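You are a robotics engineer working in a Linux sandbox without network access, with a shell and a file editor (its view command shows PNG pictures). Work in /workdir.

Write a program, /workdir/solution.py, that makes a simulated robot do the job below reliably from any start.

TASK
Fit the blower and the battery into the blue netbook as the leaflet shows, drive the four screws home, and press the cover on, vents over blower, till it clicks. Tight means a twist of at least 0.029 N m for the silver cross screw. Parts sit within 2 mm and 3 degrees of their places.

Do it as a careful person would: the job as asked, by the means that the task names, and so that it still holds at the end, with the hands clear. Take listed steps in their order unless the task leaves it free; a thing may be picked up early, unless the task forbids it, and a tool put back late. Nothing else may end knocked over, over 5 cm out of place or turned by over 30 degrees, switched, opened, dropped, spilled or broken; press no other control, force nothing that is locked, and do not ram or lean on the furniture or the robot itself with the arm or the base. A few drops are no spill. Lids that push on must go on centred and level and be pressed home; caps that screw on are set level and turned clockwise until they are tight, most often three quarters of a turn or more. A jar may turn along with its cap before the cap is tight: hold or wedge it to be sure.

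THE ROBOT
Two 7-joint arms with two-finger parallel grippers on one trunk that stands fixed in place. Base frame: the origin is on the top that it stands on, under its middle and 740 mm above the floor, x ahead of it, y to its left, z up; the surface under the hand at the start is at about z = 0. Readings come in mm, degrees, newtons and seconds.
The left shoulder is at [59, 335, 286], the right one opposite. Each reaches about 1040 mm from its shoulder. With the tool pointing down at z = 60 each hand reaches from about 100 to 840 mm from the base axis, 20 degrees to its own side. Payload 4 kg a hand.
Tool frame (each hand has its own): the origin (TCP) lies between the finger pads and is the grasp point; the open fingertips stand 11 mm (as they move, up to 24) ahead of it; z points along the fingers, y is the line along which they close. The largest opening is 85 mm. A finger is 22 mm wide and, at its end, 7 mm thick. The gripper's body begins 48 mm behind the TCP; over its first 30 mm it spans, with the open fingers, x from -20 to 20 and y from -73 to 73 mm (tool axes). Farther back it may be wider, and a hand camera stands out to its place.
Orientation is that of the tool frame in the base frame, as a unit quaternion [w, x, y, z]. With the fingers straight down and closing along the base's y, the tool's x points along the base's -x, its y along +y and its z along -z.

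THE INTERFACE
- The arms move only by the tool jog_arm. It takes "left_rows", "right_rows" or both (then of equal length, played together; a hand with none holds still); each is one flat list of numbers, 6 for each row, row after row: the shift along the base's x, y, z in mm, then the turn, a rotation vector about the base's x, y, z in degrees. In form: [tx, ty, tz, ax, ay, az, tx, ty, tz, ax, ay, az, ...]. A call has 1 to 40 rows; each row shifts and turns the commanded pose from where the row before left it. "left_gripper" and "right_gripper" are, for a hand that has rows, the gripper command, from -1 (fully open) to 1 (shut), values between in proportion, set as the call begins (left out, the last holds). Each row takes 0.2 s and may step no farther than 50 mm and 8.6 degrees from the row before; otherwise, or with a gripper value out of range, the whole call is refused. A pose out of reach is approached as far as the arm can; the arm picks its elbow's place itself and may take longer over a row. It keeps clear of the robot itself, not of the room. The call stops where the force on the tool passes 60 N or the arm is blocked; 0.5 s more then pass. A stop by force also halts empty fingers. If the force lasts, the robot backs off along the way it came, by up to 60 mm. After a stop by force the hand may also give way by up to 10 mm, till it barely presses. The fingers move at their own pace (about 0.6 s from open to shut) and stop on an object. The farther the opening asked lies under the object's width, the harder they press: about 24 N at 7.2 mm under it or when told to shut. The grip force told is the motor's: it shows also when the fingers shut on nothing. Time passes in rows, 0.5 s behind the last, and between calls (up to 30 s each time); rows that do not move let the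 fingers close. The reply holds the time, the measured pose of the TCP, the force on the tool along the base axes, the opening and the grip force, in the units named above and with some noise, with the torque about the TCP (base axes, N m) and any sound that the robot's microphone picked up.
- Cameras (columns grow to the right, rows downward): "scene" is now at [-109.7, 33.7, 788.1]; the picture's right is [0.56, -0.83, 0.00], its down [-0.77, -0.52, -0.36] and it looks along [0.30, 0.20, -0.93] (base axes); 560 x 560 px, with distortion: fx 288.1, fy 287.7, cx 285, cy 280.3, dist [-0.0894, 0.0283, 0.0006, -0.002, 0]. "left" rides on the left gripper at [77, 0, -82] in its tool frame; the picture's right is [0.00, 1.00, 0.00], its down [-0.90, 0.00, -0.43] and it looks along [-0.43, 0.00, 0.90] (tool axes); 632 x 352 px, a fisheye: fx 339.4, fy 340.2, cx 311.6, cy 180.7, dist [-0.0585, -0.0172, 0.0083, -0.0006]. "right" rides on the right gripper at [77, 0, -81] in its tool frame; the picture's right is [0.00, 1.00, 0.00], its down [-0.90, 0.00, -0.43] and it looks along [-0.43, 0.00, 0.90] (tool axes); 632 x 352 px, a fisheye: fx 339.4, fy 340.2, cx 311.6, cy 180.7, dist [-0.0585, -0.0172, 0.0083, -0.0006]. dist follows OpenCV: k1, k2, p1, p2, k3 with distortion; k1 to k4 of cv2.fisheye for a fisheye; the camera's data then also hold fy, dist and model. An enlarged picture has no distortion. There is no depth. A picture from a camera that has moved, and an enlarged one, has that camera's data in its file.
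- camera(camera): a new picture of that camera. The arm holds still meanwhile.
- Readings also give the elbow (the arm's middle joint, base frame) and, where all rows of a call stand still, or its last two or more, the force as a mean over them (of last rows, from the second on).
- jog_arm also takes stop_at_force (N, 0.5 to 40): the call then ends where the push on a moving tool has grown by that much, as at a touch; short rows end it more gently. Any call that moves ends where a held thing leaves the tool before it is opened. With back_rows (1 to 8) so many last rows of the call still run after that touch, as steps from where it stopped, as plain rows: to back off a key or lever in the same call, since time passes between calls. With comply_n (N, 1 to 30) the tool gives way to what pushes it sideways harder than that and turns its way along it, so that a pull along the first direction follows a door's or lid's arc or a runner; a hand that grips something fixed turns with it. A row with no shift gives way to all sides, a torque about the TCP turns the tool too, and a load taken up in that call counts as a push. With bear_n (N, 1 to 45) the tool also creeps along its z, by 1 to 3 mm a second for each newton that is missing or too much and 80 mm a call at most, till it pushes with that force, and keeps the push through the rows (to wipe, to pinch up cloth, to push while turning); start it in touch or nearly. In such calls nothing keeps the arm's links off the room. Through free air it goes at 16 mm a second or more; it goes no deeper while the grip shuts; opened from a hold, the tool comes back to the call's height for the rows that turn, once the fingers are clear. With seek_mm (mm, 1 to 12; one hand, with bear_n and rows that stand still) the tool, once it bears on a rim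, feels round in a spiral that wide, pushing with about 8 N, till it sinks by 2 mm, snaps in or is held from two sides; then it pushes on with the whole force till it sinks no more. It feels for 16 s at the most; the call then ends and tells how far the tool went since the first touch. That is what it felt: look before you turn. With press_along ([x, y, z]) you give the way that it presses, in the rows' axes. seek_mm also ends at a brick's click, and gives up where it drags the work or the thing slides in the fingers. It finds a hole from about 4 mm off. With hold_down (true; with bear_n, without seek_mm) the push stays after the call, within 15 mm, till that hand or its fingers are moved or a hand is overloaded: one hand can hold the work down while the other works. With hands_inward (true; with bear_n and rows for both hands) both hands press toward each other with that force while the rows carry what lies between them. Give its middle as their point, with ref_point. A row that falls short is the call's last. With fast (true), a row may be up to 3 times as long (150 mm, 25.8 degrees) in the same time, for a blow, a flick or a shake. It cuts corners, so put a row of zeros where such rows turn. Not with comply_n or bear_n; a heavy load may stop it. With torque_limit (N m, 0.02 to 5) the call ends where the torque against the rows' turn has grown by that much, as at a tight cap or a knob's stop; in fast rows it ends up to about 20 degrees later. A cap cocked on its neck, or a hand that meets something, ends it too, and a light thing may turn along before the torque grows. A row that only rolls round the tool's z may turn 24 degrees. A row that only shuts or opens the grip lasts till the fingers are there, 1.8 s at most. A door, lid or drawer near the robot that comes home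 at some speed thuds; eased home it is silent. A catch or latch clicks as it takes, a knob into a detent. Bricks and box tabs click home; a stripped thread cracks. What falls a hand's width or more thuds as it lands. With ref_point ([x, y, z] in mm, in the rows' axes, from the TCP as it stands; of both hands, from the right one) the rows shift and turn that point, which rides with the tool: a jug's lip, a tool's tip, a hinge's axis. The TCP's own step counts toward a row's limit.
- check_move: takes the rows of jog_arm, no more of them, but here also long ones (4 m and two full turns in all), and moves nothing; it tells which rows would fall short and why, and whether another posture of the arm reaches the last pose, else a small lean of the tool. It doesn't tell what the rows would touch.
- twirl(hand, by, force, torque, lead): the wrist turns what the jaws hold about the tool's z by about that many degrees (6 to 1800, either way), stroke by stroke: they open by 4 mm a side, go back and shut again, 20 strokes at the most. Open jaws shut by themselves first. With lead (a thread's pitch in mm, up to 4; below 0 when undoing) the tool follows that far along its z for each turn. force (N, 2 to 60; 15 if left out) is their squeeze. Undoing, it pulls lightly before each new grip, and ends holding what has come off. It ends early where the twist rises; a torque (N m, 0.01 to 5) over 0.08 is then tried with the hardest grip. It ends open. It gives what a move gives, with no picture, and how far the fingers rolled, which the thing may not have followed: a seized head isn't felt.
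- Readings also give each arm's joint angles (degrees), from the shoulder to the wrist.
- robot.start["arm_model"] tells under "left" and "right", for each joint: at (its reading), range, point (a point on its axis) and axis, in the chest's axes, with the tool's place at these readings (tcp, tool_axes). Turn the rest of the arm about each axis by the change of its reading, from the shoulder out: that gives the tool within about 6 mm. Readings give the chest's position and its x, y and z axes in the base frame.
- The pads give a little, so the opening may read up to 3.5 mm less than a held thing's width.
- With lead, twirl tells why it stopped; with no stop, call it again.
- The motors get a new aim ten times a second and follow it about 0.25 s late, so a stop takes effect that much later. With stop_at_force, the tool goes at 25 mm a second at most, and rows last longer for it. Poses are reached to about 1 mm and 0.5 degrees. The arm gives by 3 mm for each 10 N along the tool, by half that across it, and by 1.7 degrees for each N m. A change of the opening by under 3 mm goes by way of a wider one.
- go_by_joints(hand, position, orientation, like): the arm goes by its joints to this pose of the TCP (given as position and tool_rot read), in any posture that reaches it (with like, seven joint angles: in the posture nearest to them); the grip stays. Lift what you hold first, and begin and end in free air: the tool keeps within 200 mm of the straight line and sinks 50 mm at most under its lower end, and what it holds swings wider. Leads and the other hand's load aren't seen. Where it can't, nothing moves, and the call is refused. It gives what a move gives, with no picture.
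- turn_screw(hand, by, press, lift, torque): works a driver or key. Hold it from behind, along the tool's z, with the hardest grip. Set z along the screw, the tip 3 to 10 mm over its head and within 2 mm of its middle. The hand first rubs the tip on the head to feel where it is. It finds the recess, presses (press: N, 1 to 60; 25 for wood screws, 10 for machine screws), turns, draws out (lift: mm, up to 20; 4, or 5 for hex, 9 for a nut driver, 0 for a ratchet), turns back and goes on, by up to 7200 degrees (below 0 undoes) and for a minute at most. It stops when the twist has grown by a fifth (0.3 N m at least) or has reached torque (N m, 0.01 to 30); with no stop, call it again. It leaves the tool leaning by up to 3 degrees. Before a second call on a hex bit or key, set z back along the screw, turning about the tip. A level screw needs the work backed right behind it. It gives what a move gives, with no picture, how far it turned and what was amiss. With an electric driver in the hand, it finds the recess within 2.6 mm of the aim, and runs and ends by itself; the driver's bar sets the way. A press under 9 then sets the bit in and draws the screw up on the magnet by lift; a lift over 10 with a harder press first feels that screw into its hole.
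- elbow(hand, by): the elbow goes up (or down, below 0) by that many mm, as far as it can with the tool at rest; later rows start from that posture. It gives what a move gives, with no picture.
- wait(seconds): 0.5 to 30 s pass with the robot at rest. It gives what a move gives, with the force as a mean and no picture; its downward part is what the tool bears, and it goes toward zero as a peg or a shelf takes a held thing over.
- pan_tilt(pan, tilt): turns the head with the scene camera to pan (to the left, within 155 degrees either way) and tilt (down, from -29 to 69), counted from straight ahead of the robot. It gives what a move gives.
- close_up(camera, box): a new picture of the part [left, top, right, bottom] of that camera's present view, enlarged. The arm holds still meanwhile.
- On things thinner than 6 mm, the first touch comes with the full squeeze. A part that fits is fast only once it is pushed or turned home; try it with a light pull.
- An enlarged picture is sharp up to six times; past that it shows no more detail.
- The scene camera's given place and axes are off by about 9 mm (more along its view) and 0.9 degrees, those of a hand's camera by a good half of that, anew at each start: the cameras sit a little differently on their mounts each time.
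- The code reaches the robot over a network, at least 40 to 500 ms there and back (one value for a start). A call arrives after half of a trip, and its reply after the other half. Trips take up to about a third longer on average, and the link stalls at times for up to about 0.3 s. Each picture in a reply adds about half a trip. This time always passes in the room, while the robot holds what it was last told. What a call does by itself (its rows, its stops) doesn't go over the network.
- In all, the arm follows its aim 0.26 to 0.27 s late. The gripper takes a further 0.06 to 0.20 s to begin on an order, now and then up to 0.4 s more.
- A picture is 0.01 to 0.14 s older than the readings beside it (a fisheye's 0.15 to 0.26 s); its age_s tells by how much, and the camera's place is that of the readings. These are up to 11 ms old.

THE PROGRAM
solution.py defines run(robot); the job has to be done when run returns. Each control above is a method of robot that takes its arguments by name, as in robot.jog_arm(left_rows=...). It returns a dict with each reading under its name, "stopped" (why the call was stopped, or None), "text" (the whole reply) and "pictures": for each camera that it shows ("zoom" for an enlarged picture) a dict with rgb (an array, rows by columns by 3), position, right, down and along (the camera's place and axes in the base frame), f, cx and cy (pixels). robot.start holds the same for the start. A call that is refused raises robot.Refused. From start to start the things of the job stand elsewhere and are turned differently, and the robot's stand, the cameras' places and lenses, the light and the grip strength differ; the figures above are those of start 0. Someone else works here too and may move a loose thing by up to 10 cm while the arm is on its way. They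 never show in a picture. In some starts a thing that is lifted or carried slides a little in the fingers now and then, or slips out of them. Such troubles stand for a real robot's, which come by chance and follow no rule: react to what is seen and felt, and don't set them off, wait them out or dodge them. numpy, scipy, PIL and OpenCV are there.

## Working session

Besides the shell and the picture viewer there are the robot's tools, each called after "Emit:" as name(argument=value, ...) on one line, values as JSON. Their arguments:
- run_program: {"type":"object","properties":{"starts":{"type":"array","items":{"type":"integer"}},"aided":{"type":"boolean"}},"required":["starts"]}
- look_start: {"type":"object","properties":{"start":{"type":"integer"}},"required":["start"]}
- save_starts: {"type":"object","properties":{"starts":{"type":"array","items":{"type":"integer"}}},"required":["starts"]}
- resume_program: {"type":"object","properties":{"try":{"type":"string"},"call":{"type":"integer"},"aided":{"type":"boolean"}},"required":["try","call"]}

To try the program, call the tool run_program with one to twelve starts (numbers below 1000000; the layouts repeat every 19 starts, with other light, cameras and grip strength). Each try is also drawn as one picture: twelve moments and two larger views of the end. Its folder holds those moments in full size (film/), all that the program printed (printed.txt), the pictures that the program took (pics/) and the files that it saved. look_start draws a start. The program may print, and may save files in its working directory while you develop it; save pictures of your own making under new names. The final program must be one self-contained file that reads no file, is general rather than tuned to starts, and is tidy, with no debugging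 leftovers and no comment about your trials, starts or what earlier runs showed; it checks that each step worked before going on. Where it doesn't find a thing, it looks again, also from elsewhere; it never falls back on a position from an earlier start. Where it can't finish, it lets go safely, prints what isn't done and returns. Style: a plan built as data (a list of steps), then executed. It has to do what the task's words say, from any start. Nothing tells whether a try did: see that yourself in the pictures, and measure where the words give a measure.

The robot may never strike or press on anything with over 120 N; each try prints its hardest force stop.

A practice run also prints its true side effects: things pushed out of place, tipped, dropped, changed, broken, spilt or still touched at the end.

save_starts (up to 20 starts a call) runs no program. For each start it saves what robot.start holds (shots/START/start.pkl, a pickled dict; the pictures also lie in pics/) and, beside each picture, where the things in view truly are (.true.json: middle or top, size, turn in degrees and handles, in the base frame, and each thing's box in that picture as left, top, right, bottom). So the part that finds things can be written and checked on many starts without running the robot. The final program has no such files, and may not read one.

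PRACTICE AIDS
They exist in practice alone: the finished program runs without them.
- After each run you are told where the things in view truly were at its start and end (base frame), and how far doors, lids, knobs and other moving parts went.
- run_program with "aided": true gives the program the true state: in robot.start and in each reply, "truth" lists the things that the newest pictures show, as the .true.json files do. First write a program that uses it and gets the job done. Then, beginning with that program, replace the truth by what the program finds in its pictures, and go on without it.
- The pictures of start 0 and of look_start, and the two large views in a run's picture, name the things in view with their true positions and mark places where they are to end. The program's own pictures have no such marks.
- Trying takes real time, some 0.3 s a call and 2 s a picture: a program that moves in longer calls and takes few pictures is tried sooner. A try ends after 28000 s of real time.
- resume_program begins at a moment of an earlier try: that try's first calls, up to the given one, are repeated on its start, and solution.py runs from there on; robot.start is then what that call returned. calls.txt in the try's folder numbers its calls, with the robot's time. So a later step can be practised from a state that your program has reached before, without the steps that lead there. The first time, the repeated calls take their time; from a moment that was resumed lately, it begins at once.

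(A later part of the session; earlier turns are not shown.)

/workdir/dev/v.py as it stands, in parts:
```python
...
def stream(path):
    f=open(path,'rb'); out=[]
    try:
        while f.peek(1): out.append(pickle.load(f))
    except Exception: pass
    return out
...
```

Emit:
run_program(starts=[130,131,132,133,134,135,136,137,138,139])

```text
start 130: the program ran to its end; ended at 1921 s after 1153 calls; force stops 1, the hardest at 83 N; side effects: none; picture: runs/048_start130/film.png
truly, at the start (base frame, mm): netbook blower middle [238.0, 30.0, 4.0], turned -90.0 degrees; flat netbook battery middle [256.0, 136.0, 17.0], turned 1.0 degrees; silver cross screw middle [272.0, -25.0, 6.0], turned 26.0 degrees; silver cross screw middle [86.0, -129.0, 6.0], turned 19.0 degrees; silver cross screw middle [112.0, 93.0, 6.0], turned 154.0 degrees; silver cross screw middle [243.0, 18.0, 14.0], turned 37.0 degrees; blue netbook cover middle [197.0, 723.0, 23.0], turned -133.0 degrees; leaflet middle [526.0, 353.0, 133.0], turned -83.0 degrees; green cross screwdriver middle [353.0, 35.0, 70.0], turned -118.0 degrees; screwdriver foot middle [353.0, 36.0, 20.0], turned -118.0 degrees; blue netbook middle [235.0, 350.0, 13.0], turned -90.0 degrees; battery rest middle [256.0, 129.0, 6.0], turned 1.0 degrees; cover rest middle [217.0, 660.0, 10.0], turned 113.0 degrees; screw rail middle [150.0, 15.0, 9.0], turned -90.0 degrees
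truly, at the end (base frame, mm): netbook blower middle [298.0, 436.0, 14.0], turned -90.0 degrees; flat netbook battery middle [212.0, 351.0, 15.0], turned -90.0 degrees; silver cross screw middle [238.0, 411.0, 16.0], turned -99.0 degrees; silver cross screw middle [195.0, 244.0, 21.0], turned 18.0 degrees; silver cross screw middle [195.0, 458.0, 16.0], turned 55.0 degrees; silver cross screw middle [238.0, 291.0, 21.0], turned -97.0 degrees; blue netbook cover middle [197.0, 723.0, 23.0], turned -133.0 degrees
Stopped (pick up the fallen screwdriver: the screwdriver is not in sight). Not done: pick up the fallen screwdriver; drive the screw in hole 3 home; drive the screw in hole 4 home; put the screwdriver back; lay the cover on; press the cover till it clicks.

start 131: the program ran to its end; ended at 2630 s after 1552 calls; force stops 0; side effects: none; picture: runs/048_start131/film.png
truly, at the start (base frame, mm): netbook blower middle [382.0, -161.0, 4.0], turned 108.0 degrees; flat netbook battery middle [290.0, 42.0, 17.0], turned 0.0 degrees; silver cross screw middle [121.0, -11.0, 6.0], turned -66.0 degrees; silver cross screw middle [144.0, -78.0, 6.0], turned -15.0 degrees; silver cross screw middle [283.0, -131.0, 6.0], turned 136.0 degrees; silver cross screw middle [123.0, 216.0, 6.0], turned 19.0 degrees; blue netbook cover middle [179.0, 594.0, 23.0], turned 75.0 degrees; green cross screwdriver middle [333.0, -49.0, 70.0], turned -70.0 degrees; screwdriver foot middle [332.0, -49.0, 20.0], turned -70.0 degrees; battery rest middle [290.0, 35.0, 6.0], turned 0.0 degrees; leaflet middle [534.0, 178.0, 133.0], turned -88.0 degrees; screw rail middle [200.0, -85.0, 9.0], turned -90.0 degrees; blue netbook middle [285.0, 250.0,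 13.0], turned -90.0 degrees; new case fan middle [220.0, -250.0, 5.0], turned -90.0 degrees; cover rest middle [148.0, 553.0, 10.0], turned 63.0 degrees
truly, at the end (base frame, mm): netbook blower middle [220.0, 276.0, 17.0], turned 88.0 degrees; flat netbook battery middle [323.0, 305.0, 26.0], turned 61.0 degrees; silver cross screw middle [286.0, 202.0, 28.0], turned -24.0 degrees; silver cross screw middle [255.0, 425.0, 15.0], turned -156.0 degrees; silver cross screw middle [404.0, -38.0, 3.0], turned -81.0 degrees; silver cross screw middle [333.0, 293.0, 5.0], turned -102.0 degrees; blue netbook cover middle [179.0, 594.0, 23.0], turned 75.0 degrees
Stopped (fit the battery: the right arm was stopped: stopped (right hand): the held thing left the tool; the commanded pose is now the measured one). Not done: fit the battery; stand a screw in hole 1; stand a screw in hole 2; stand a screw in hole 3; stand a screw in hole 4; drive the screw in hole 1 home; drive the screw in hole 2 home; drive the screw in hole 3 home; drive the screw in hole 4 home; lay the cover on; press the cover till it clicks.

start 132: the program ran to its end; ended at 1756 s after 953 calls; force stops 0; side effects: none; picture: runs/048_start132/film.png
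truly, at the start (base frame, mm): netbook blower middle [241.0, -64.0, 4.0], turned 42.0 degrees; flat netbook battery middle [240.0, 142.0, 17.0], turned 0.0 degrees; silver cross screw middle [230.0, -155.0, 6.0], turned -109.0 degrees; silver cross screw middle [-11.0, 70.0, 6.0], turned -165.0 degrees; silver cross screw middle [196.0, 26.0, 6.0], turned 102.0 degrees; silver cross screw middle [79.0, 135.0, 6.0], turned 33.0 degrees; blue netbook cover middle [86.0, 682.0, 21.0], turned 180.0 degrees; green cross screwdriver middle [441.0, 132.0, 70.0], turned -77.0 degrees; leaflet middle [518.0, 455.0, 133.0], turned -99.0 degrees; screwdriver foot middle [440.0, 132.0, 20.0], turned -77.0 degrees; battery rest middle [240.0, 135.0, 6.0], turned 0.0 degrees; screw rail middle [150.0, 15.0, 9.0], turned -90.0 degrees; cover rest middle [159.0, 612.0, 10.0], turned 91.0 degrees; new case fan middle [170.0, -150.0, 5.0], turned -90.0 degrees; blue netbook middle [235.0, 350.0, 13.0], turned -90.0 degrees; leaflet middle [429.0, -350.0, 133.0], turned -90.0 degrees
truly, at the end (base frame, mm): flat netbook battery middle [211.0, 352.0, 15.0], turned -90.0 degrees; silver cross screw middle [194.0, 459.0, 16.0], turned -20.0 degrees; blue netbook cover middle [254.0, 352.0, 26.0], turned -90.0 degrees
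All steps are done.

start 133: the program ran to its end; ended at 3138 s after 1776 calls; force stops 0; side effects: none; picture: runs/048_start133/film.png
truly, at the start (base frame, mm): netbook blower middle [326.0, -133.0, 4.0], turned -74.0 degrees; flat netbook battery middle [306.0, -5.0, 17.0], turned 3.0 degrees; silver cross screw middle [131.0, 125.0, 6.0], turned 73.0 degrees; silver cross screw middle [77.0, -204.0, 6.0], turned -126.0 degrees; silver cross screw middle [241.0, -81.0, 6.0], turned 109.0 degrees; silver cross screw middle [116.0, -67.0, 6.0], turned 140.0 degrees; blue netbook cover middle [177.0, 556.0, 23.0], turned 115.0 degrees; green cross screwdriver middle [488.0, -17.0, 70.0], turned -120.0 degrees; battery rest middle [306.0, -12.0, 6.0], turned 3.0 degrees; screwdriver foot middle [487.0, -16.0, 20.0], turned -120.0 degrees; leaflet middle [579.0, 266.0, 133.0], turned -91.0 degrees; blue netbook middle [285.0, 200.0, 13.0], turned -90.0 degrees; screw rail middle [200.0, -135.0, 9.0], turned -90.0 degrees
truly, at the end (base frame, mm): netbook blower middle [330.0, 287.0, 14.0], turned -90.0 degrees; flat netbook battery middle [243.0, 202.0, 15.0], turned -90.0 degrees; silver cross screw middle [226.0, 95.0, 16.0], turned 49.0 degrees; silver cross screw middle [226.0, 309.0, 16.0], turned 126.0 degrees; blue netbook cover middle [286.0, 202.0, 26.0], turned -90.0 degrees
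All steps are done.

start 134: the program ran to its end; ended at 2003 s after 970 calls; force stops 0; side effects: none; picture: runs/048_start134/film.png
truly, at the start (base frame, mm): netbook blower middle [60.0, 217.0, 4.0], turned 99.0 degrees; flat netbook battery middle [290.0, 42.0, 17.0], turned 0.0 degrees; blue netbook cover middle [225.0, 583.0, 23.0], turned 99.0 degrees; green cross screwdriver middle [357.0, -46.0, 70.0], turned -91.0 degrees; leaflet middle [550.0, 171.0, 133.0], turned -88.0 degrees; screwdriver foot middle [356.0, -46.0, 20.0], turned -91.0 degrees; battery rest middle [290.0, 35.0, 6.0], turned 0.0 degrees; screw rail middle [200.0, -85.0, 9.0], turned -90.0 degrees; blue netbook middle [285.0, 250.0, 13.0], turned -90.0 degrees; new case fan middle [220.0, -250.0, 5.0], turned -90.0 degrees
truly, at the end (base frame, mm): flat netbook battery middle [241.0, 253.0, 15.0], turned -90.0 degrees; blue netbook cover middle [284.0, 252.0, 26.0], turned -90.0 degrees
All steps are done.

start 135: the program ran to its end; ended at 1225 s after 759 calls; force stops 0; side effects: none; picture: runs/048_start135/film.png
truly, at the start (base frame, mm): netbook blower middle [225.0, -68.0, 4.0], turned -92.0 degrees; flat netbook battery middle [222.0, 42.0, 17.0], turned -8.0 degrees; silver cross screw middle [93.0, 152.0, 6.0], turned -7.0 degrees; silver cross screw middle [-1.0, 182.0, 6.0], turned 128.0 degrees; silver cross screw middle [90.0, 190.0, 6.0], turned 1.0 degrees; blue netbook cover middle [198.0, 558.0, 23.0], turned -4.0 degrees; green cross screwdriver middle [333.0, -89.0, 70.0], turned -85.0 degrees; screwdriver foot middle [332.0, -89.0, 20.0], turned -85.0 degrees; battery rest middle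 [221.0, 35.0, 6.0], turned -8.0 degrees; leaflet middle [499.0, 293.0, 133.0], turned -93.0 degrees; cover rest middle [237.0, 556.0, 10.0], turned 68.0 degrees; blue netbook middle [235.0, 250.0, 13.0], turned -90.0 degrees; screw rail middle [150.0, -85.0, 9.0], turned -90.0 degrees
truly, at the end (base frame, mm): netbook blower middle [296.0, 337.0, 14.0], turned -89.0 degrees; flat netbook battery middle [210.0, 251.0, 15.0], turned -90.0 degrees; silver cross screw middle [236.0, 311.0, 21.0], turned 20.0 degrees; silver cross screw middle [237.0, 191.0, 21.0], turned 131.0 degrees; silver cross screw middle [192.0, 358.0, 21.0], turned 76.0 degrees; blue netbook cover middle [198.0, 558.0, 23.0], turned -4.0 degrees
Stopped (pick up the fallen screwdriver: the screwdriver is out of reach). Not done: pick up the fallen screwdriver; drive the screw in hole 1 home; drive the screw in hole 2 home; drive the screw in hole 3 home; drive the screw in hole 4 home; put the screwdriver back; lay the cover on; press the cover till it clicks.

start 136: the program ran to its end; ended at 1697 s after 919 calls; force stops 0; side effects: none; picture: runs/048_start136/film.png
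truly, at the start (base frame, mm): netbook blower middle [315.0, -371.0, 4.0], turned 19.0 degrees; flat netbook battery middle [242.0, -154.0, 17.0], turned -2.0 degrees; silver cross screw middle [78.0, -205.0, 6.0], turned -175.0 degrees; silver cross screw middle [100.0, -46.0, 6.0], turned 157.0 degrees; silver cross screw middle [206.0, -261.0, 6.0], turned 149.0 degrees; blue netbook cover middle [371.0, 415.0, 23.0], turned 71.0 degrees; leaflet middle [521.0, 10.0, 133.0], turned -80.0 degrees; green cross screwdriver middle [322.0, -265.0, 70.0], turned -113.0 degrees; screwdriver foot middle [322.0, -265.0, 20.0], turned -113.0 degrees; leaflet middle [429.0, -650.0, 133.0], turned -90.0 degrees; new case fan middle [170.0, -450.0, 5.0], turned -90.0 degrees; screw rail middle [150.0, -285.0, 9.0], turned -90.0 degrees; mini computer lid middle [215.0, -620.0, 63.0], turned -90.0 degrees; blue netbook middle [235.0, 50.0, 13.0], turned -90.0 degrees; mini computer middle [215.0, -620.0, 29.0], turned -90.0 degrees
truly, at the end (base frame, mm): netbook blower middle [279.0, 137.0, 14.0], turned -90.0 degrees; flat netbook battery middle [192.0, 53.0, 15.0], turned -91.0 degrees; silver cross screw middle [218.0, -8.0, 16.0], turned 110.0 degrees; blue netbook cover middle [235.0, 52.0, 26.0], turned -90.0 degrees
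All steps are done.

start 137: the program ran to its end; ended at 1849 s after 935 calls; force stops 0; side effects: none; picture: runs/048_start137/film.png
truly, at the start (base frame, mm): netbook blower middle [253.0, -38.0, 4.0], turned -118.0 degrees; flat netbook battery middle [253.0, 126.0, 17.0], turned 2.0 degrees; silver cross screw middle [100.0, -38.0, 6.0], turned 155.0 degrees; silver cross screw middle [241.0, -38.0, 14.0], turned 20.0 degrees; silver cross screw middle [245.0, 34.0, 6.0], turned 67.0 degrees; blue netbook cover middle [169.0, 724.0, 22.0], turned 150.0 degrees; green cross screwdriver middle [348.0, 27.0, 70.0], turned -92.0 degrees; screwdriver foot middle [347.0, 27.0, 20.0], turned -92.0 degrees; leaflet middle [532.0, 298.0, 133.0], turned -88.0 degrees; battery rest middle [253.0, 119.0, 6.0], turned 2.0 degrees; cover rest middle [120.0, 673.0, 10.0], turned 87.0 degrees; blue netbook middle [235.0, 350.0, 13.0], turned -90.0 degrees; screw rail middle [150.0, 15.0, 9.0], turned -90.0 degrees
truly, at the end (base frame, mm): flat netbook battery middle [208.0, 353.0, 15.0], turned -90.0 degrees; blue netbook cover middle [251.0, 352.0, 26.0], turned -90.0 degrees
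All steps are done.

start 138: the program ran to its end; ended at 2703 s after 1609 calls; force stops 0; side effects: none; picture: runs/048_start138/film.png
truly, at the start (base frame, mm): netbook blower middle [249.0, -165.0, 4.0], turned -70.0 degrees; flat netbook battery middle [240.0, -58.0, 17.0], turned 0.0 degrees; silver cross screw middle [29.0, 121.0, 6.0], turned 33.0 degrees; silver cross screw middle [79.0, -38.0, 6.0], turned 59.0 degrees; silver cross screw middle [193.0, -169.0, 6.0], turned 29.0 degrees; silver cross screw middle [229.0, -154.0, 14.0], turned 153.0 degrees; blue netbook cover middle [216.0, 556.0, 21.0], turned 10.0 degrees; green cross screwdriver middle [362.0, -186.0, 70.0], turned -65.0 degrees; leaflet middle [521.0, 226.0, 133.0], turned -88.0 degrees; blue netbook middle [235.0, 150.0, 13.0], turned -90.0 degrees; battery rest middle [240.0, -65.0, 6.0], turned 0.0 degrees; screwdriver foot middle [361.0, -187.0, 20.0], turned -65.0 degrees; cover rest middle [190.0, 508.0, 10.0], turned 99.0 degrees
truly, at the end (base frame, mm): netbook blower middle [279.0, 237.0, 14.0], turned -90.0 degrees; flat netbook battery middle [192.0, 152.0, 15.0], turned -90.0 degrees; silver cross screw middle [175.0, 259.0, 16.0], turned -124.0 degrees; silver cross screw middle [175.0, 45.0, 16.0], turned 23.0 degrees; silver cross screw middle [218.0, 92.0, 16.0], turned 77.0 degrees; blue netbook cover middle [235.0, 151.0, 26.0], turned -90.0 degrees
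All steps are done.

start 139: the program ran to its end; ended at 4238 s after 2375 calls; force stops 1, the hardest at 60 N; side effects: none; picture: runs/048_start139/film.png
truly, at the start (base frame, mm): netbook blower middle [243.0, -72.0, 4.0], turned -146.0 degrees; flat netbook battery middle [250.0, 78.0, 17.0], turned 0.0 degrees; silver cross screw middle [72.0, 105.0, 6.0], turned -47.0 degrees; silver cross screw middle [89.0, -116.0, 6.0], turned -48.0 degrees; silver cross screw middle [65.0, 218.0, 6.0], turned 98.0 degrees; blue netbook cover middle [105.0, 659.0, 22.0], turned 15.0 degrees; green cross screwdriver middle [336.0, -53.0, 70.0], turned -87.0 degrees; leaflet middle [512.0, 262.0, 133.0], turned -91.0 degrees; screwdriver foot middle [335.0, -53.0, 20.0], turned -87.0 degrees; battery rest middle [250.0, 71.0, 6.0], turned 0.0 degrees; blue netbook middle [235.0, 300.0, 13.0], turned -90.0 degrees; screw rail middle [150.0, -35.0, 9.0], turned -90.0 degrees; cover rest middle [125.0, 582.0, 10.0], turned 116.0 degrees
truly, at the end (base frame, mm): netbook blower middle [196.0, 351.0, 14.0], turned -4.0 degrees; flat netbook battery middle [274.0, 260.0, 15.0], turned -4.0 degrees; silver cross screw middle [166.0, 250.0, 21.0], turned -34.0 degrees; silver cross screw middle [336.0, 281.0, 21.0], turned -20.0 degrees; silver cross screw middle [217.0, 289.0, 21.0], turned -19.0 degrees; blue netbook cover middle [105.0, 659.0, 22.0], turned 15.0 degrees
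Stopped (stand stray screws on the table: a screw is not where it was). Not done: stand stray screws on the table; stand a screw in hole 4; drive the screw in hole 1 home; drive the screw in hole 2 home; drive the screw in hole 3 home; drive the screw in hole 4 home; lay the cover on; press the cover till it clicks.
```

```bash
cd /workdir/runs; for s in 130 131 132 133 134 135 136 137 138 139; do echo "=== $s"; grep "TROUBLE\|CRASH\|END\|thud" 048_start$s/trace.txt | cut -c1-230; done
```

```text
=== 130
[251 p55 t424] TROUBLE Trouble("the screw 5 doesn't rest as it seemed to") at pick < set_screw
[651 p112 t1191] TROUBLE Trouble('the held thing slipped out of the fingers') at command < _cmded < hop < nudge < lift < lift_off < take < pick < take_driver < drive_screw
[652 p112 t1192] TROUBLE Trouble('the right arm was stopped: stopped (right hand): the held thing left the tool; the commanded pose is now the measured one') at hop < travel < face < face < view_of < locate < sight < pick < retrie
[653 p112 t1194] TROUBLE Trouble('the right arm was stopped: stopped (right hand): the force on the tool passed its limit at 83 N (the readings are from after the stop); the commanded pose is now the measured one') at hop < travel
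[793 p182 t1394] TROUBLE Trouble('the screwdriver is not in sight') at locate < sight < pick < retrieve_driver
[932 p252 t1598] TROUBLE Trouble('the screwdriver is not in sight') at locate < sight < pick < retrieve_driver
[1031 p300 t1744] TROUBLE Trouble('the screwdriver is not in sight') at locate < sight < pick < retrieve_driver
[1055 p308 t1778] TROUBLE Trouble('the screwdriver is not in sight') at locate < sight < pick < retrieve_driver
[1079 p316 t1813] TROUBLE Trouble('the screwdriver is not in sight') at locate < sight < pick < retrieve_driver
[1103 p324 t1847] TROUBLE Trouble('the screwdriver is not in sight') at locate < sight < pick < retrieve_driver
[1127 p332 t1882] TROUBLE Trouble('the screwdriver is not in sight') at locate < sight < pick < retrieve_driver
[1151 p340 t1916] TROUBLE Trouble('the screwdriver is not in sight') at locate < sight < pick < retrieve_driver
[1153 p340 t1921] END wall 1841 cpu 255 MB 500 {'go_by_joints': (471, 640), 'pan_tilt': (9, 7), 'camera': (9, 9), 'close_up': (340, 303), 'wait': (170, 98), 'jog_arm': (154, 429)}
=== 131
[145 p40 t286] TROUBLE Trouble('the held thing slipped out of the fingers') at command < _cmded < hop < travel < approach < carry < set_screw
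[230 p60 t438] TROUBLE Trouble('the held thing slipped out of the fingers') at command < _cmded < hop < travel < approach < carry < bring < fit_part
[308 p71 t558] TROUBLE Trouble("the screw doesn't stand in its hole") at check_hole < set_screw
[549 p139 t914] TROUBLE Trouble('a screw is not where it was') at locate_screw < sight < pick < set_screw
[649 p163 t1056] TROUBLE Trouble('the screw 10 could not be gripped') at pick < move_aside < make_way < stand_stray
[746 p187 t1204] TROUBLE Trouble('a screw is not where it was') at locate_screw < sight < pick < move_aside < pick < stand_stray
[962 p243 t1582] TROUBLE Trouble('the screw 12 could not be gripped') at pick < move_aside < make_way < stand_stray
[1033 p254 t1739] TROUBLE Trouble('the screw 13 could not be gripped') at pick < move_aside < make_way < stand_stray
[1076 p261 t1818] TROUBLE Trouble('a screw is not where it was') at locate_screw < stand_stray
[1158 p285 t1965] TROUBLE Trouble('the netbook is not in sight') at locate < bring < fit_part
[1285 p304 t2153] TROUBLE Trouble('the screw 15 could not be gripped') at pick < move_aside < pick < bring < fit_part
[1304 p306 t2187] TROUBLE Trouble('the held thing slipped out of the fingers') at command < _cmded < hop < travel < approach < carry < bring < fit_part
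[1392 p340 t2347] TROUBLE Trouble('the netbook is not in sight') at locate < bring < fit_part
[1474 p351 t2490] TROUBLE Trouble('the battery could not be gripped') at pick < bring < fit_part
[1548 p362 t2623]    !! wait heard: thud, thud, thud
[1548 p362 t2623] TROUBLE Trouble('the held thing slipped out of the fingers') at command < _cmded < look < view_of < locate < bring < fit_part
[1549 p362 t2624] TROUBLE Trouble('the right arm was stopped: stopped (right hand): the held thing left the tool; the commanded pose is now the measured one') at hop < travel < face < face < view_of < locate < sight < pick < bring
[1551 p362 t2630] END wall 2209 cpu 289 MB 499 {'go_by_joints': (621, 866), 'pan_tilt': (2, 1), 'camera': (2, 2), 'close_up': (362, 394), 'wait': (278, 179), 'jog_arm': (286, 373)}
=== 132
[238 p53 t419] TROUBLE Trouble("the right arm can't get to [-10.  70.  64.]") at glide < hop < nudge < lift < lift_off < take < pick < set_screw
[788 p134 t1465] TROUBLE Trouble('the screwdriver has slid in the fingers') at drive_screw
[945 p156 t1756] END wall 1833 cpu 95 MB 476 {'go_by_joints': (406, 501), 'pan_tilt': (1, 1), 'camera': (1, 2), 'close_up': (156, 161), 'wait': (135, 94), 'jog_arm': (246, 873)}
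=== 133
[73 p28 t133] TROUBLE Trouble('the held thing slipped out of the fingers') at command < _cmded < hop < travel < approach < carry < bring < fit_part
[176 p76 t335] TROUBLE Trouble('the held thing slipped out of the fingers') at command < _cmded < hop < travel < approach < carry < bring < fit_part
[266 p80 t459] TROUBLE Trouble("the blower doesn't go into its bay") at fit_part
[328 p84 t548] TROUBLE Trouble('the held thing slipped out of the fingers') at command < _cmded < jog < _jogged < touch < feel < ease_in < fit_part
[404 p97 t675] TROUBLE Trouble('a screw is not where it was') at locate_screw < sight < pick < set_screw
[522 p115 t857] TROUBLE Trouble('a screw is not where it was') at locate_screw < sight < pick < set_screw
[533 p118 t871] TROUBLE Trouble('a screw is not where it was') at locate_screw < sight < pick < set_screw
[547 p121 t900] TROUBLE Trouble('a screw is not where it was') at locate_screw < sight < pick < set_screw
[566 p127 t926] TROUBLE Trouble("the screw 8 doesn't rest as it seemed to") at pick < set_screw
[811 p163 t1403] TROUBLE Trouble('the screwdriver has slid in the fingers') at drive_screw
[897 p177 t1534] TROUBLE Trouble('the screwdriver has slid in the fingers') at drive_screw
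[1007 p196 t1733] TROUBLE Trouble('the screwdriver has slid in the fingers') at drive_screw
[1061 p205 t1819] TROUBLE Trouble('the screwdriver has slid in the fingers') at drive_screw
[1116 p214 t1907] TROUBLE Trouble('the screwdriver has slid in the fingers') at drive_screw
[1299 p244 t2231] TROUBLE Trouble('the screwdriver has slid in the fingers') at drive_screw
[1454 p267 t2507] TROUBLE Trouble('the screwdriver has slid in the fingers') at drive_screw
[1494 p273 t2568] TROUBLE Trouble('the held thing slipped out of the fingers') at command < _cmded < hop < travel < approach < drive_screw
[1762 p313 t3111] TROUBLE Trouble('the cover could not be gripped') at pick < move_aside < take_cover_off < press_cover
[1776 p314 t3138] END wall 2882 cpu 230 MB 528 {'go_by_joints': (784, 905), 'pan_tilt': (3, 2), 'camera': (3, 4), 'close_up': (314, 318), 'wait': (252, 169), 'jog_arm': (420, 1165)}
=== 134
[424 p91 t822] TROUBLE Trouble('the screwdriver has slid in the fingers') at drive_screw
[546 p112 t1061] TROUBLE Trouble('the screwdriver has slid in the fingers') at drive_screw
[970 p179 t2003] END wall 2002 cpu 79 MB 478 {'go_by_joints': (394, 509), 'pan_tilt': (1, 1), 'camera': (1, 1), 'close_up': (179, 219), 'wait': (149, 124), 'jog_arm': (246, 970)}
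=== 135
[306 p64 t486] TROUBLE Trouble('the screwdriver has slid in the fingers') at drive_screw
[350 p73 t561] TROUBLE Trouble('the screwdriver has slid in the fingers') at drive_screw
[408 p84 t653] TROUBLE Trouble('the screwdriver has slid in the fingers') at drive_screw
[466 p95 t745] TROUBLE Trouble("the screwdriver doesn't show in the fingers") at gauge_driver < drive_screw
[480 p98 t771] TROUBLE Trouble('the screwdriver is not in its foot') at check_foot < stow_driver < put_away < recover
[551 p110 t909] TROUBLE Trouble('the screwdriver has slid in the fingers') at drive_screw
[590 p118 t969] TROUBLE Trouble("the right arm can't get to [168. 371. 150.]") at glide < hop < hop < nudge < settle < hold_at < gauge_driver < drive_screw
[638 p127 t1048] TROUBLE Trouble('the screwdriver has slid in the fingers') at drive_screw
[695 p138 t1140] TROUBLE Trouble("the screwdriver doesn't show in the fingers") at gauge_driver < drive_screw
[697 p138 t1145]    !! go_by_joints heard: thud
[697 p138 t1145] TROUBLE Trouble('the held thing slipped out of the fingers') at command < _cmded < hop < travel < face < face < view_of < locate < stow_driver < put_away < recover
[707 p141 t1159] TROUBLE OutOfReach('the screwdriver is out of reach') at move_aside < pick < retrieve_driver
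[712 p142 t1167] TROUBLE OutOfReach('the screwdriver is out of reach') at move_aside < pick < retrieve_driver
[717 p143 t1173] TROUBLE OutOfReach('the screwdriver is out of reach') at move_aside < pick < retrieve_driver
[722 p144 t1179] TROUBLE OutOfReach('the screwdriver is out of reach') at move_aside < pick < retrieve_driver
[727 p145 t1186] TROUBLE OutOfReach('the screwdriver is out of reach') at move_aside < pick < retrieve_driver
[732 p146 t1192] TROUBLE OutOfReach('the screwdriver is out of reach') at move_aside < pick < retrieve_driver
[737 p147 t1199] TROUBLE OutOfReach('the screwdriver is out of reach') at move_aside < pick < retrieve_driver
[742 p148 t1205] TROUBLE OutOfReach('the screwdriver is out of reach') at move_aside < pick < retrieve_driver
[747 p149 t1212] TROUBLE OutOfReach('the screwdriver is out of reach') at move_aside < pick < retrieve_driver
[754 p149 t1224] END wall 1069 cpu 99 MB 477 {'go_by_joints': (336, 391), 'pan_tilt': (1, 1), 'camera': (1, 1), 'close_up': (149, 157), 'wait': (129, 73), 'jog_arm': (138, 242)}
=== 136
[317 p59 t522] TROUBLE Trouble("the screw doesn't find its hole") at set_screw
[919 p151 t1697] END wall 1711 cpu 79 MB 471 {'go_by_joints': (390, 420), 'pan_tilt': (1, 1), 'camera': (1, 1), 'close_up': (151, 173), 'wait': (130, 90), 'jog_arm': (246, 845)}
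=== 137
[810 p139 t1620] TROUBLE Trouble('the screwdriver has slid in the fingers') at drive_screw
[935 p158 t1849] END wall 1861 cpu 88 MB 472 {'go_by_joints': (395, 496), 'pan_tilt': (1, 1), 'camera': (1, 1), 'close_up': (158, 182), 'wait': (137, 102), 'jog_arm': (243, 888)}
=== 138
[360 p104 t579] TROUBLE Trouble('a screw is not where it was') at locate_screw < stand_stray
[386 p112 t611] TROUBLE Trouble('a screw is not where it was') at locate_screw < sight < pick < stand_stray
[397 p115 t624] TROUBLE Trouble('a screw is not where it was') at locate_screw < stand_stray
[408 p118 t636] TROUBLE Trouble('a screw is not where it was') at locate_screw < stand_stray
[419 p121 t649] TROUBLE Trouble('a screw is not where it was') at locate_screw < stand_stray
[430 p124 t661] TROUBLE Trouble('a screw is not where it was') at locate_screw < stand_stray
[465 p137 t704] TROUBLE Trouble('a screw is not where it was') at locate_screw < stand_stray
[545 p157 t822] TROUBLE Trouble('a screw is not where it was') at locate_screw < sight < pick < stand_stray
[651 p179 t990] TROUBLE Trouble('the screw 13 could not be gripped') at pick < move_aside < pick < stand_stray
[704 p196 t1058] TROUBLE Trouble('a screw is not where it was') at locate_screw < stand_stray
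[954 p268 t1450] TROUBLE Trouble('the screwdriver has slid in the fingers') at drive_screw
[1206 p308 t1956] TROUBLE Trouble('the screwdriver has slid in the fingers') at drive_screw
[1348 p331 t2207] TROUBLE Trouble('the screwdriver has slid in the fingers') at drive_screw
[1460 p349 t2444] TROUBLE Trouble('the screwdriver has slid in the fingers') at drive_screw
[1609 p370 t2703] END wall 2584 cpu 178 MB 477 {'go_by_joints': (630, 707), 'pan_tilt': (1, 1), 'camera': (1, 1), 'close_up': (370, 386), 'wait': (289, 185), 'jog_arm': (318, 1049)}
=== 139
[193 p47 t406] TROUBLE Trouble('the held thing slipped out of the fingers') at command < _cmded < hop < hop < travel < approach < carry < set_screw
[353 p66 t728] TROUBLE Trouble('the held thing slipped out of the fingers') at command < _cmded < hop < nudge < settle < hold_at < feel < set_screw
[378 p70 t768] TROUBLE OutOfReach('the screw 6 is out of reach') at move_aside < pick < stand_stray
[459 p81 t902] TROUBLE Trouble('the screw 7 could not be gripped') at pick < move_aside < make_way < stand_stray
[508 p97 t984] TROUBLE Trouble('a screw is not where it was') at locate_screw < sight < pick < stand_stray
[539 p107 t1033] TROUBLE Trouble('a screw is not where it was') at locate_screw < stand_stray
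[616 p131 t1166] TROUBLE OutOfReach('the screw 6 is out of reach') at move_aside < pick < stand_stray
[687 p142 t1327] TROUBLE Trouble('the screw 10 could not be gripped') at pick < move_aside < make_way < stand_stray
[732 p149 t1422] TROUBLE Trouble('a screw is not where it was') at locate_screw < stand_stray
[817 p170 t1569] TROUBLE OutOfReach('the screw 11 is out of reach') at pick < move_aside < pick < stand_stray
[885 p182 t1670] TROUBLE Trouble('the screw 12 could not be gripped') at pick < move_aside < pick < bring < fit_part
[950 p193 t1762] TROUBLE Trouble('the screw 13 could not be gripped') at pick < stand_stray
[1006 p202 t1876] TROUBLE Trouble('the held thing slipped out of the fingers') at command < _cmded < hop < travel < approach < carry < set_screw
[1196 p256 t2192] TROUBLE Trouble('the right arm was stopped: stopped (right hand): the force on the tool passed its limit at 60 N (the readings are from after the stop); the commanded pose is now the measured one') at hop < trave
[1254 p276 t2290] TROUBLE Trouble('a screw is not where it was') at locate_screw < stand_stray
[1305 p289 t2381] TROUBLE Trouble('a screw is not where it was') at locate_screw < sight < pick < move_aside < pick < stand_stray
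[1409 p308 t2540] TROUBLE Trouble('the screw 16 could not be gripped') at pick < stand_stray
[1596 p350 t2900] TROUBLE Trouble('the screw 21 could not be gripped') at pick < move_aside < make_way < stand_stray
[1640 p357 t2982] TROUBLE Trouble('a screw is not where it was') at locate_screw < stand_stray
[1685 p373 t3044] TROUBLE Trouble('a screw is not where it was') at locate_screw < stand_stray
[1708 p379 t3090] TROUBLE Trouble('the held thing slipped out of the fingers') at command < _cmded < hop < travel < approach < carry < bring < fit_part
[1753 p388 t3173]    !! go_by_joints heard: thud, thud
[1753 p388 t3173] TROUBLE Trouble('the held thing slipped out of the fingers') at command < _cmded < hop < travel < face < face < view_of < locate < bring < fit_part
[1837 p401 t3320] TROUBLE Trouble('the screw 22 could not be gripped') at pick < move_aside < pick < bring < fit_part
[1956 p445 t3504] TROUBLE Trouble('the right arm was stopped: stopped (right hand): the arm was blocked; the commanded pose is now the measured one') at hop < travel < face < face < scan < follow_leads
[1957 p445 t3506] TROUBLE Trouble('the right arm was stopped: stopped (right hand): the arm was blocked (forearm on something outside); the commanded pose is now the measured one') at hop < travel < face < face < scan < follow_lea
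[1991 p453 t3575] TROUBLE Trouble("the screw 28 doesn't rest as it seemed to") at pick < stand_stray
[1999 p455 t3585] TROUBLE Trouble("the screw 28 doesn't rest as it seemed to") at pick < stand_stray
[2029 p460 t3629] TROUBLE Trouble("the screw 28 doesn't rest as it seemed to") at pick < stand_stray
[2136 p474 t3821] TROUBLE OutOfReach('the screw 27 is out of reach') at pick < move_aside < pick < stand_stray
[2317 p499 t4143] TROUBLE Trouble('a screw is not where it was') at locate_screw < sight < pick < set_screw
[2349 p508 t4200] TROUBLE Trouble('a screw is not where it was') at locate_screw < sight < pick < stand_stray
[2374 p516 t4238] END wall 3269 cpu 376 MB 479 {'go_by_joints': (1021, 1426), 'pan_tilt': (1, 1), 'camera': (1, 1), 'close_up': (516, 567), 'wait': (411, 270), 'jog_arm': (424, 541)}
```

```bash
cd /workdir/runs; awk -F'[][ ]' '$2>=625 && $2<=700' 048_start130/trace.txt | grep -v "screw_heads" | cut -c1-220 | head -70; cd ../dev; python3 - <<'E'
from v import *
C=stream('/workdir/runs/048_start130/calls.bin')
for i in range(644,660):
    c=C[i]; d=c[2]
    if 'right_position' in d: print(i,c[0],np.round(c[1].get('position',0)),d['t'],d['right_position'],d['right_contact_force'],d['right_opening'],d['stopped'])
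print(C[650][2]['text']); print(C[651][2]['text'])
E
```

```text
[626 p109 t1148]   measure DRIVER [p108] -> Fit([352.1, 36.7, 63.9, 0.0, 0.8] 0.89 0.55)
[626 p109 t1148]   measure COLLAR [p108] -> Fit([350.6, 43.1, 66.0, 0.2, 10.6] 0.67 0.34)
[626 p109 t1148]   measure COLLAR [p108] -> Fit([352.2, 36.4, 63.8, 0.0, 0.3] 0.89 0.56)
[626 p109 t1148]   measure COLLAR [p108] -> Fit([353.2, 31.3, 63.0, 0.1, 7.0] 0.27 0.66)
[626 p109 t1148]   measure COLLAR [p108] -> Fit([354.3, 26.6, 62.9, 0.3, 13.9] 0.24 0.70)
[626 p109 t1148]   hold screwdriver [1.3, 0.0, 106.7, -77.7, 179.4] -> None
[629 p109 t1159]   feel [352.7, 35.9, 6.0, 0.0, 0.0] 42 -> -0.39
[630 p109 t1160]   jog {'left_gripper': 0.2934272300469484} [351.0, 38.5, 112.5, -77.7, 179.3] j3,7 [-2.0, 32.0] open 30.0 [-0.8, -0.2, -0.1] [-0.02, -0.02, 0.0] 
[634 p110 t1164]   search FOOT [p109] -> Fit([352.0, 35.5, 0.0, 1.6, 0.0] 0.86 1.00)
[634 p110 t1164]   best_grasp screwdriver -> Grasp(right [-0.0, 0.0, 106.0, -90.0, 0.0] [51.0, 34.0, 0.0, 98.0, -0.0, 47.0, 39.0] -3)
[640 p111 t1176]   search FOOT [p110] -> Fit([353.0, 35.6, 0.0, 1.7, 0.0] 0.77 1.00)
[640 p111 t1176]   best_grasp screwdriver -> Grasp(right [-0.0, -0.0, 106.0, 180.0, 0.0] [51.0, 34.0, 0.0, 98.0, -0.0, 48.0, -51.0] 4)
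[641 p111 t1177]   jog {'right_gripper': 0.17370892018779338} [351.7, 35.3, 181.9, -0.2, 169.9] j3,7 [-2.0, -44.0] open 34.9 [-0.2, 0.8, -0.1] [-0.04, 0.01, -0.03] 
[644 p112 t1179]   fit_lying FOOT [p110 p111] -> Fit([352.9, 35.5, 0.0, 4.0, 0.0] 0.77 1.00)
[644 p112 t1179]   measure FOOT [p111] -> Fit([352.9, 35.5, 0.0, 4.0, 0.0] 0.74 1.00)
[646 p112 t1185]   lower_fingers DRIVER_STANDS [352.9, 35.5, 112.0, -0.0, 180.0] -> True
[647 p112 t1186]   jog {'right_gripper': 1.0} [353.1, 35.5, 112.2, -0.1, 179.8] j3,7 [1.0, -50.0] open 22.4 [0.7, 0.6, -1.1] [0.01, 0.0, 0.0] 
[648 p112 t1187]   jog {'right_gripper': 0.17370892018779338} [353.1, 35.4, 112.0, -0.1, 179.8] j3,7 [1.0, -50.0] open 35.1 [-0.5, -0.5, 0.5] [0.0, 0.01, 0.03] 
[650 p112 t1190]   jog {'right_gripper': 1.0} [352.9, 35.5, 112.0, 11.1, 179.7] j3,7 [0.0, -39.0] open 21.2 [0.2, -0.1, -0.5] [-0.02, 0.01, -0.02] 
[650 p112 t1190]   hold screwdriver [0.2, 0.0, 106.0, 11.1, 179.7] -> None
[651 p112 t1191] TROUBLE Trouble('the held thing slipped out of the fingers') at command < _cmded < hop < nudge < lift < lift_off < take < pick < take_driver < drive_screw
[651 p112 t1191] STEP 14 raise the hand clear and empty it | screws [('ST', 145.0, -313.8, 0.0)] {0: 23.2, 1: 22.4, 2: 27.0, 3: 27.0}
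[651 p112 t1191] STEP 15 pick up the fallen screwdriver | screws [('ST', 145.0, -313.8, 0.0)] {0: 23.2, 1: 22.4, 2: 27.0, 3: 27.0}
[651 p112 t1191]   best_grasp screwdriver -> Grasp(right [26.3, 0.0, 27.8, 0.0, 25.0] [39.0, 56.0, 0.0, 76.0, -17.0, 68.0, 150.0] 6)
[652 p112 t1192]    !! go_by_joints stopped (right hand): the held thing left the tool; the commanded pose is now the measured one
[652 p112 t1192] TROUBLE Trouble('the right arm was stopped: stopped (right hand): the held thing left the tool; the commanded pose is now the measured one') at hop < travel < face < face < view_of < locate < sight < pic
[652 p112 t1192] STEP 16 raise the hand clear and empty it | screws [('ST', 145.0, -313.8, 0.0)] {0: 23.2, 1: 22.4, 2: 27.0, 3: 27.0}
[652 p112 t1192] STEP 17 pick up the fallen screwdriver | screws [('ST', 145.0, -313.8, 0.0)] {0: 23.2, 1: 22.4, 2: 27.0, 3: 27.0}
[652 p112 t1192]   best_grasp screwdriver -> Grasp(right [26.3, 0.0, 27.8, 0.0, 25.0] [39.0, 56.0, 0.0, 76.0, -17.0, 68.0, 150.0] 6)
[653 p112 t1194] TROUBLE Trouble('the right arm was stopped: stopped (right hand): the force on the tool passed its limit at 83 N (the readings are from after the stop); the commanded pose is now the measured one') at ho
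[653 p112 t1194] STEP 18 raise the hand clear and empty it | screws [('ST', 145.0, -313.8, 0.0)] {0: 23.2, 1: 22.4, 2: 27.0, 3: 27.0}
[654 p112 t1195]   jog {'right_gripper': 0.7887323943661972} [340.2, 36.3, 157.8, 11.7, 172.0] j3,7 [0.0, -49.0] open 10.0 [-0.1, 0.8, -0.2] [-0.01, -0.01, 0.01] 
[655 p112 t1196] STEP 19 pick up the fallen screwdriver | screws [('ST', 145.0, -313.8, 0.0)] {0: 23.2, 1: 22.4, 2: 27.0, 3: 27.0}
[655 p112 t1196]   best_grasp screwdriver -> Grasp(right [26.3, 0.0, 27.8, 0.0, 25.0] [39.0, 56.0, 0.0, 76.0, -17.0, 68.0, 150.0] 6)
[658 p113 t1200]   fallen_driver -> None
[661 p114 t1204]   fallen_driver -> None
[696 p135 t1235]   search NETBOOK [p114 p115 p116 p117 p118 p119] -> Fit([254.7, 352.0, 0.0, -89.8, 0.0] 0.87 0.84)
[696 p135 t1235]   search COVER [p114 p115 p116 p117 p118 p119] -> Fit([196.2, 723.8, 16.0, -132.6, 0.0] 1.00 1.00)
[696 p135 t1235]   search FOOT [p114 p115 p116 p117 p118 p119] -> Fit([353.2, 37.8, 0.0, 8.8, 0.0] 0.97 0.92)
[696 p135 t1235]   fallen_driver -> Fit([348.6, 38.9, 66.2, 1.9, 16.0] 0.73 1.00)
[696 p135 t1235]   specks -> [[146.0, -313.2] [146.0, -334.2]]
[696 p135 t1235]   specks -> []
[696 p135 t1235]   specks -> []
[696 p135 t1235]   specks -> []
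[696 p135 t1235]   specks -> []
[696 p135 t1235]   specks -> []
[696 p135 t1235]   specks -> []
[696 p135 t1235]   specks -> []
[696 p135 t1235]   specks -> []
[696 p135 t1235]   specks -> []
[696 p135 t1235]   specks -> []
[696 p135 t1235]   specks -> []
[700 p136 t1256]   fallen_driver -> None
644 jog_arm 0 1183.8 [353.4, 35.4, 118.2] [0.0, 0.3, 0.3] 34.9 None
645 go_by_joints [353.  36. 112.] 1184.7 [353.2, 35.6, 112.2] [-0.1, -1.1, -0.3] 34.9 None
646 jog_arm 0 1185.9 [353.1, 35.5, 112.2] [0.7, 0.6, -1.1] 22.4 None
647 jog_arm 0 1186.9 [353.1, 35.4, 112.0] [-0.5, -0.5, 0.5] 35.1 None
648 go_by_joints [353.  35. 112.] 1188.3 [352.9, 35.6, 112.0] [-0.1, 0.0, -0.4] 35.1 None
649 jog_arm 0 1189.5 [352.9, 35.5, 112.0] [0.2, -0.1, -0.5] 21.2 None
650 go_by_joints [353.  36. 170.] 1190.7 [353.7, 36.1, 170.7] [0.9, 0.1, 0.3] 0.0 None
651 go_by_joints [295.  21.  87.] 1191.9 [353.4, 35.8, 170.0] [-0.2, -0.5, -0.1] 0.0 stopped (right hand): the held thing left the tool; the commanded pose is now the measured one
652 go_by_joints [295.  21.  87.] 1193.9 [340.1, 36.9, 159.0] [1.3, 0.3, 0.5] 0.0 stopped (right hand): the force on the tool passed its limit at 83 N (the readings are from after the stop); the commanded pose is now the measured one
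653 jog_arm 0 1195.4 [340.2, 36.3, 157.8] [-0.1, 0.8, -0.2] 10.0 None
654 go_by_joints [340.  36. 193.] 1196.5 [340.1, 36.5, 193.1] [-0.2, 0.0, -0.5] 10.0 None
655 go_by_joints [295.  21.  87.] 1198.8 [294.8, 20.3, 86.9] [-0.7, 0.0, 0.9] 10.0 None
656 wait 0 1199.9 [295.2, 20.6, 87.4] [-0.2, -1.0, -0.5] 10.0 None
658 go_by_joints [324.  19. 335.] 1203.2 [324.2, 18.5, 335.0] [1.4, 0.2, 0.0] 10.0 None
659 wait 0 1204.3 [323.5, 18.7, 334.9] [0.0, 0.8, 0.0] 10.0 None
t: 1190.7
left_position: [295.6, 329.5, 1015.9]
left_tool_rot: [-0.198, 0.621, -0.166, 0.74]
left_contact_force: [0.3, -0.5, -0.6]
left_torque: [0.02, 0.0, 0.01]
left_opening: 30.0
left_gripper_force: 0.1
left_joint angles: [0.6, -24.9, 0.0, 45.1, 0.7, 59.9, 29.8]
left_elbow: [-118.0, 337.4, 666.8]
right_position: [353.7, 36.1, 170.7]
right_tool_rot: [-0.002, 0.995, 0.097, 0.0]
right_contact_force: [0.9, 0.1, 0.3]
right_torque: [-0.04, -0.02, -0.04]
right_opening: 0.0
right_gripper_force: 33.3
right_joint angles: [51.2, 29.3, 0.3, 94.0, -0.4, 56.6, -39.5]
right_elbow: [194.4, -174.0, 656.3]
chest position: [0.1, -0.1, 285.9]
chest axes: [[1.0, 0.0, 0.0], [0.0, 1.0, 0.0], [0.0, 0.0, 1.0]]
head pan, tilt: [0.1, 68.8]
t: 1191.9
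left_position: [295.6, 329.5, 1015.9]
left_tool_rot: [-0.198, 0.621, -0.166, 0.74]
left_contact_force: [0.2, -0.4, -0.3]
left_torque: [-0.02, -0.02, 0.03]
left_opening: 30.0
left_gripper_force: 0.0
left_joint angles: [0.6, -25.0, 0.0, 45.1, 0.7, 59.9, 29.8]
left_elbow: [-118.0, 337.4, 666.8]
right_position: [353.4, 35.8, 170.0]
right_tool_rot: [-0.002, 0.995, 0.097, -0.001]
right_contact_force: [-0.2, -0.5, -0.1]
right_torque: [0.04, 0.01, 0.0]
right_opening: 0.0
right_gripper_force: 33.5
right_joint angles: [51.2, 29.3, 0.3, 94.0, -0.4, 56.6, -39.5]
right_elbow: [194.4, -174.0, 656.3]
chest position: [0.1, -0.1, 285.9]
chest axes: [[1.0, 0.0, 0.0], [0.0, 1.0, 0.0], [0.0, 0.0, 1.0]]
head pan, tilt: [0.1, 68.8]
stopped (right hand): the held thing left the tool; the commanded pose is now the measured one
```

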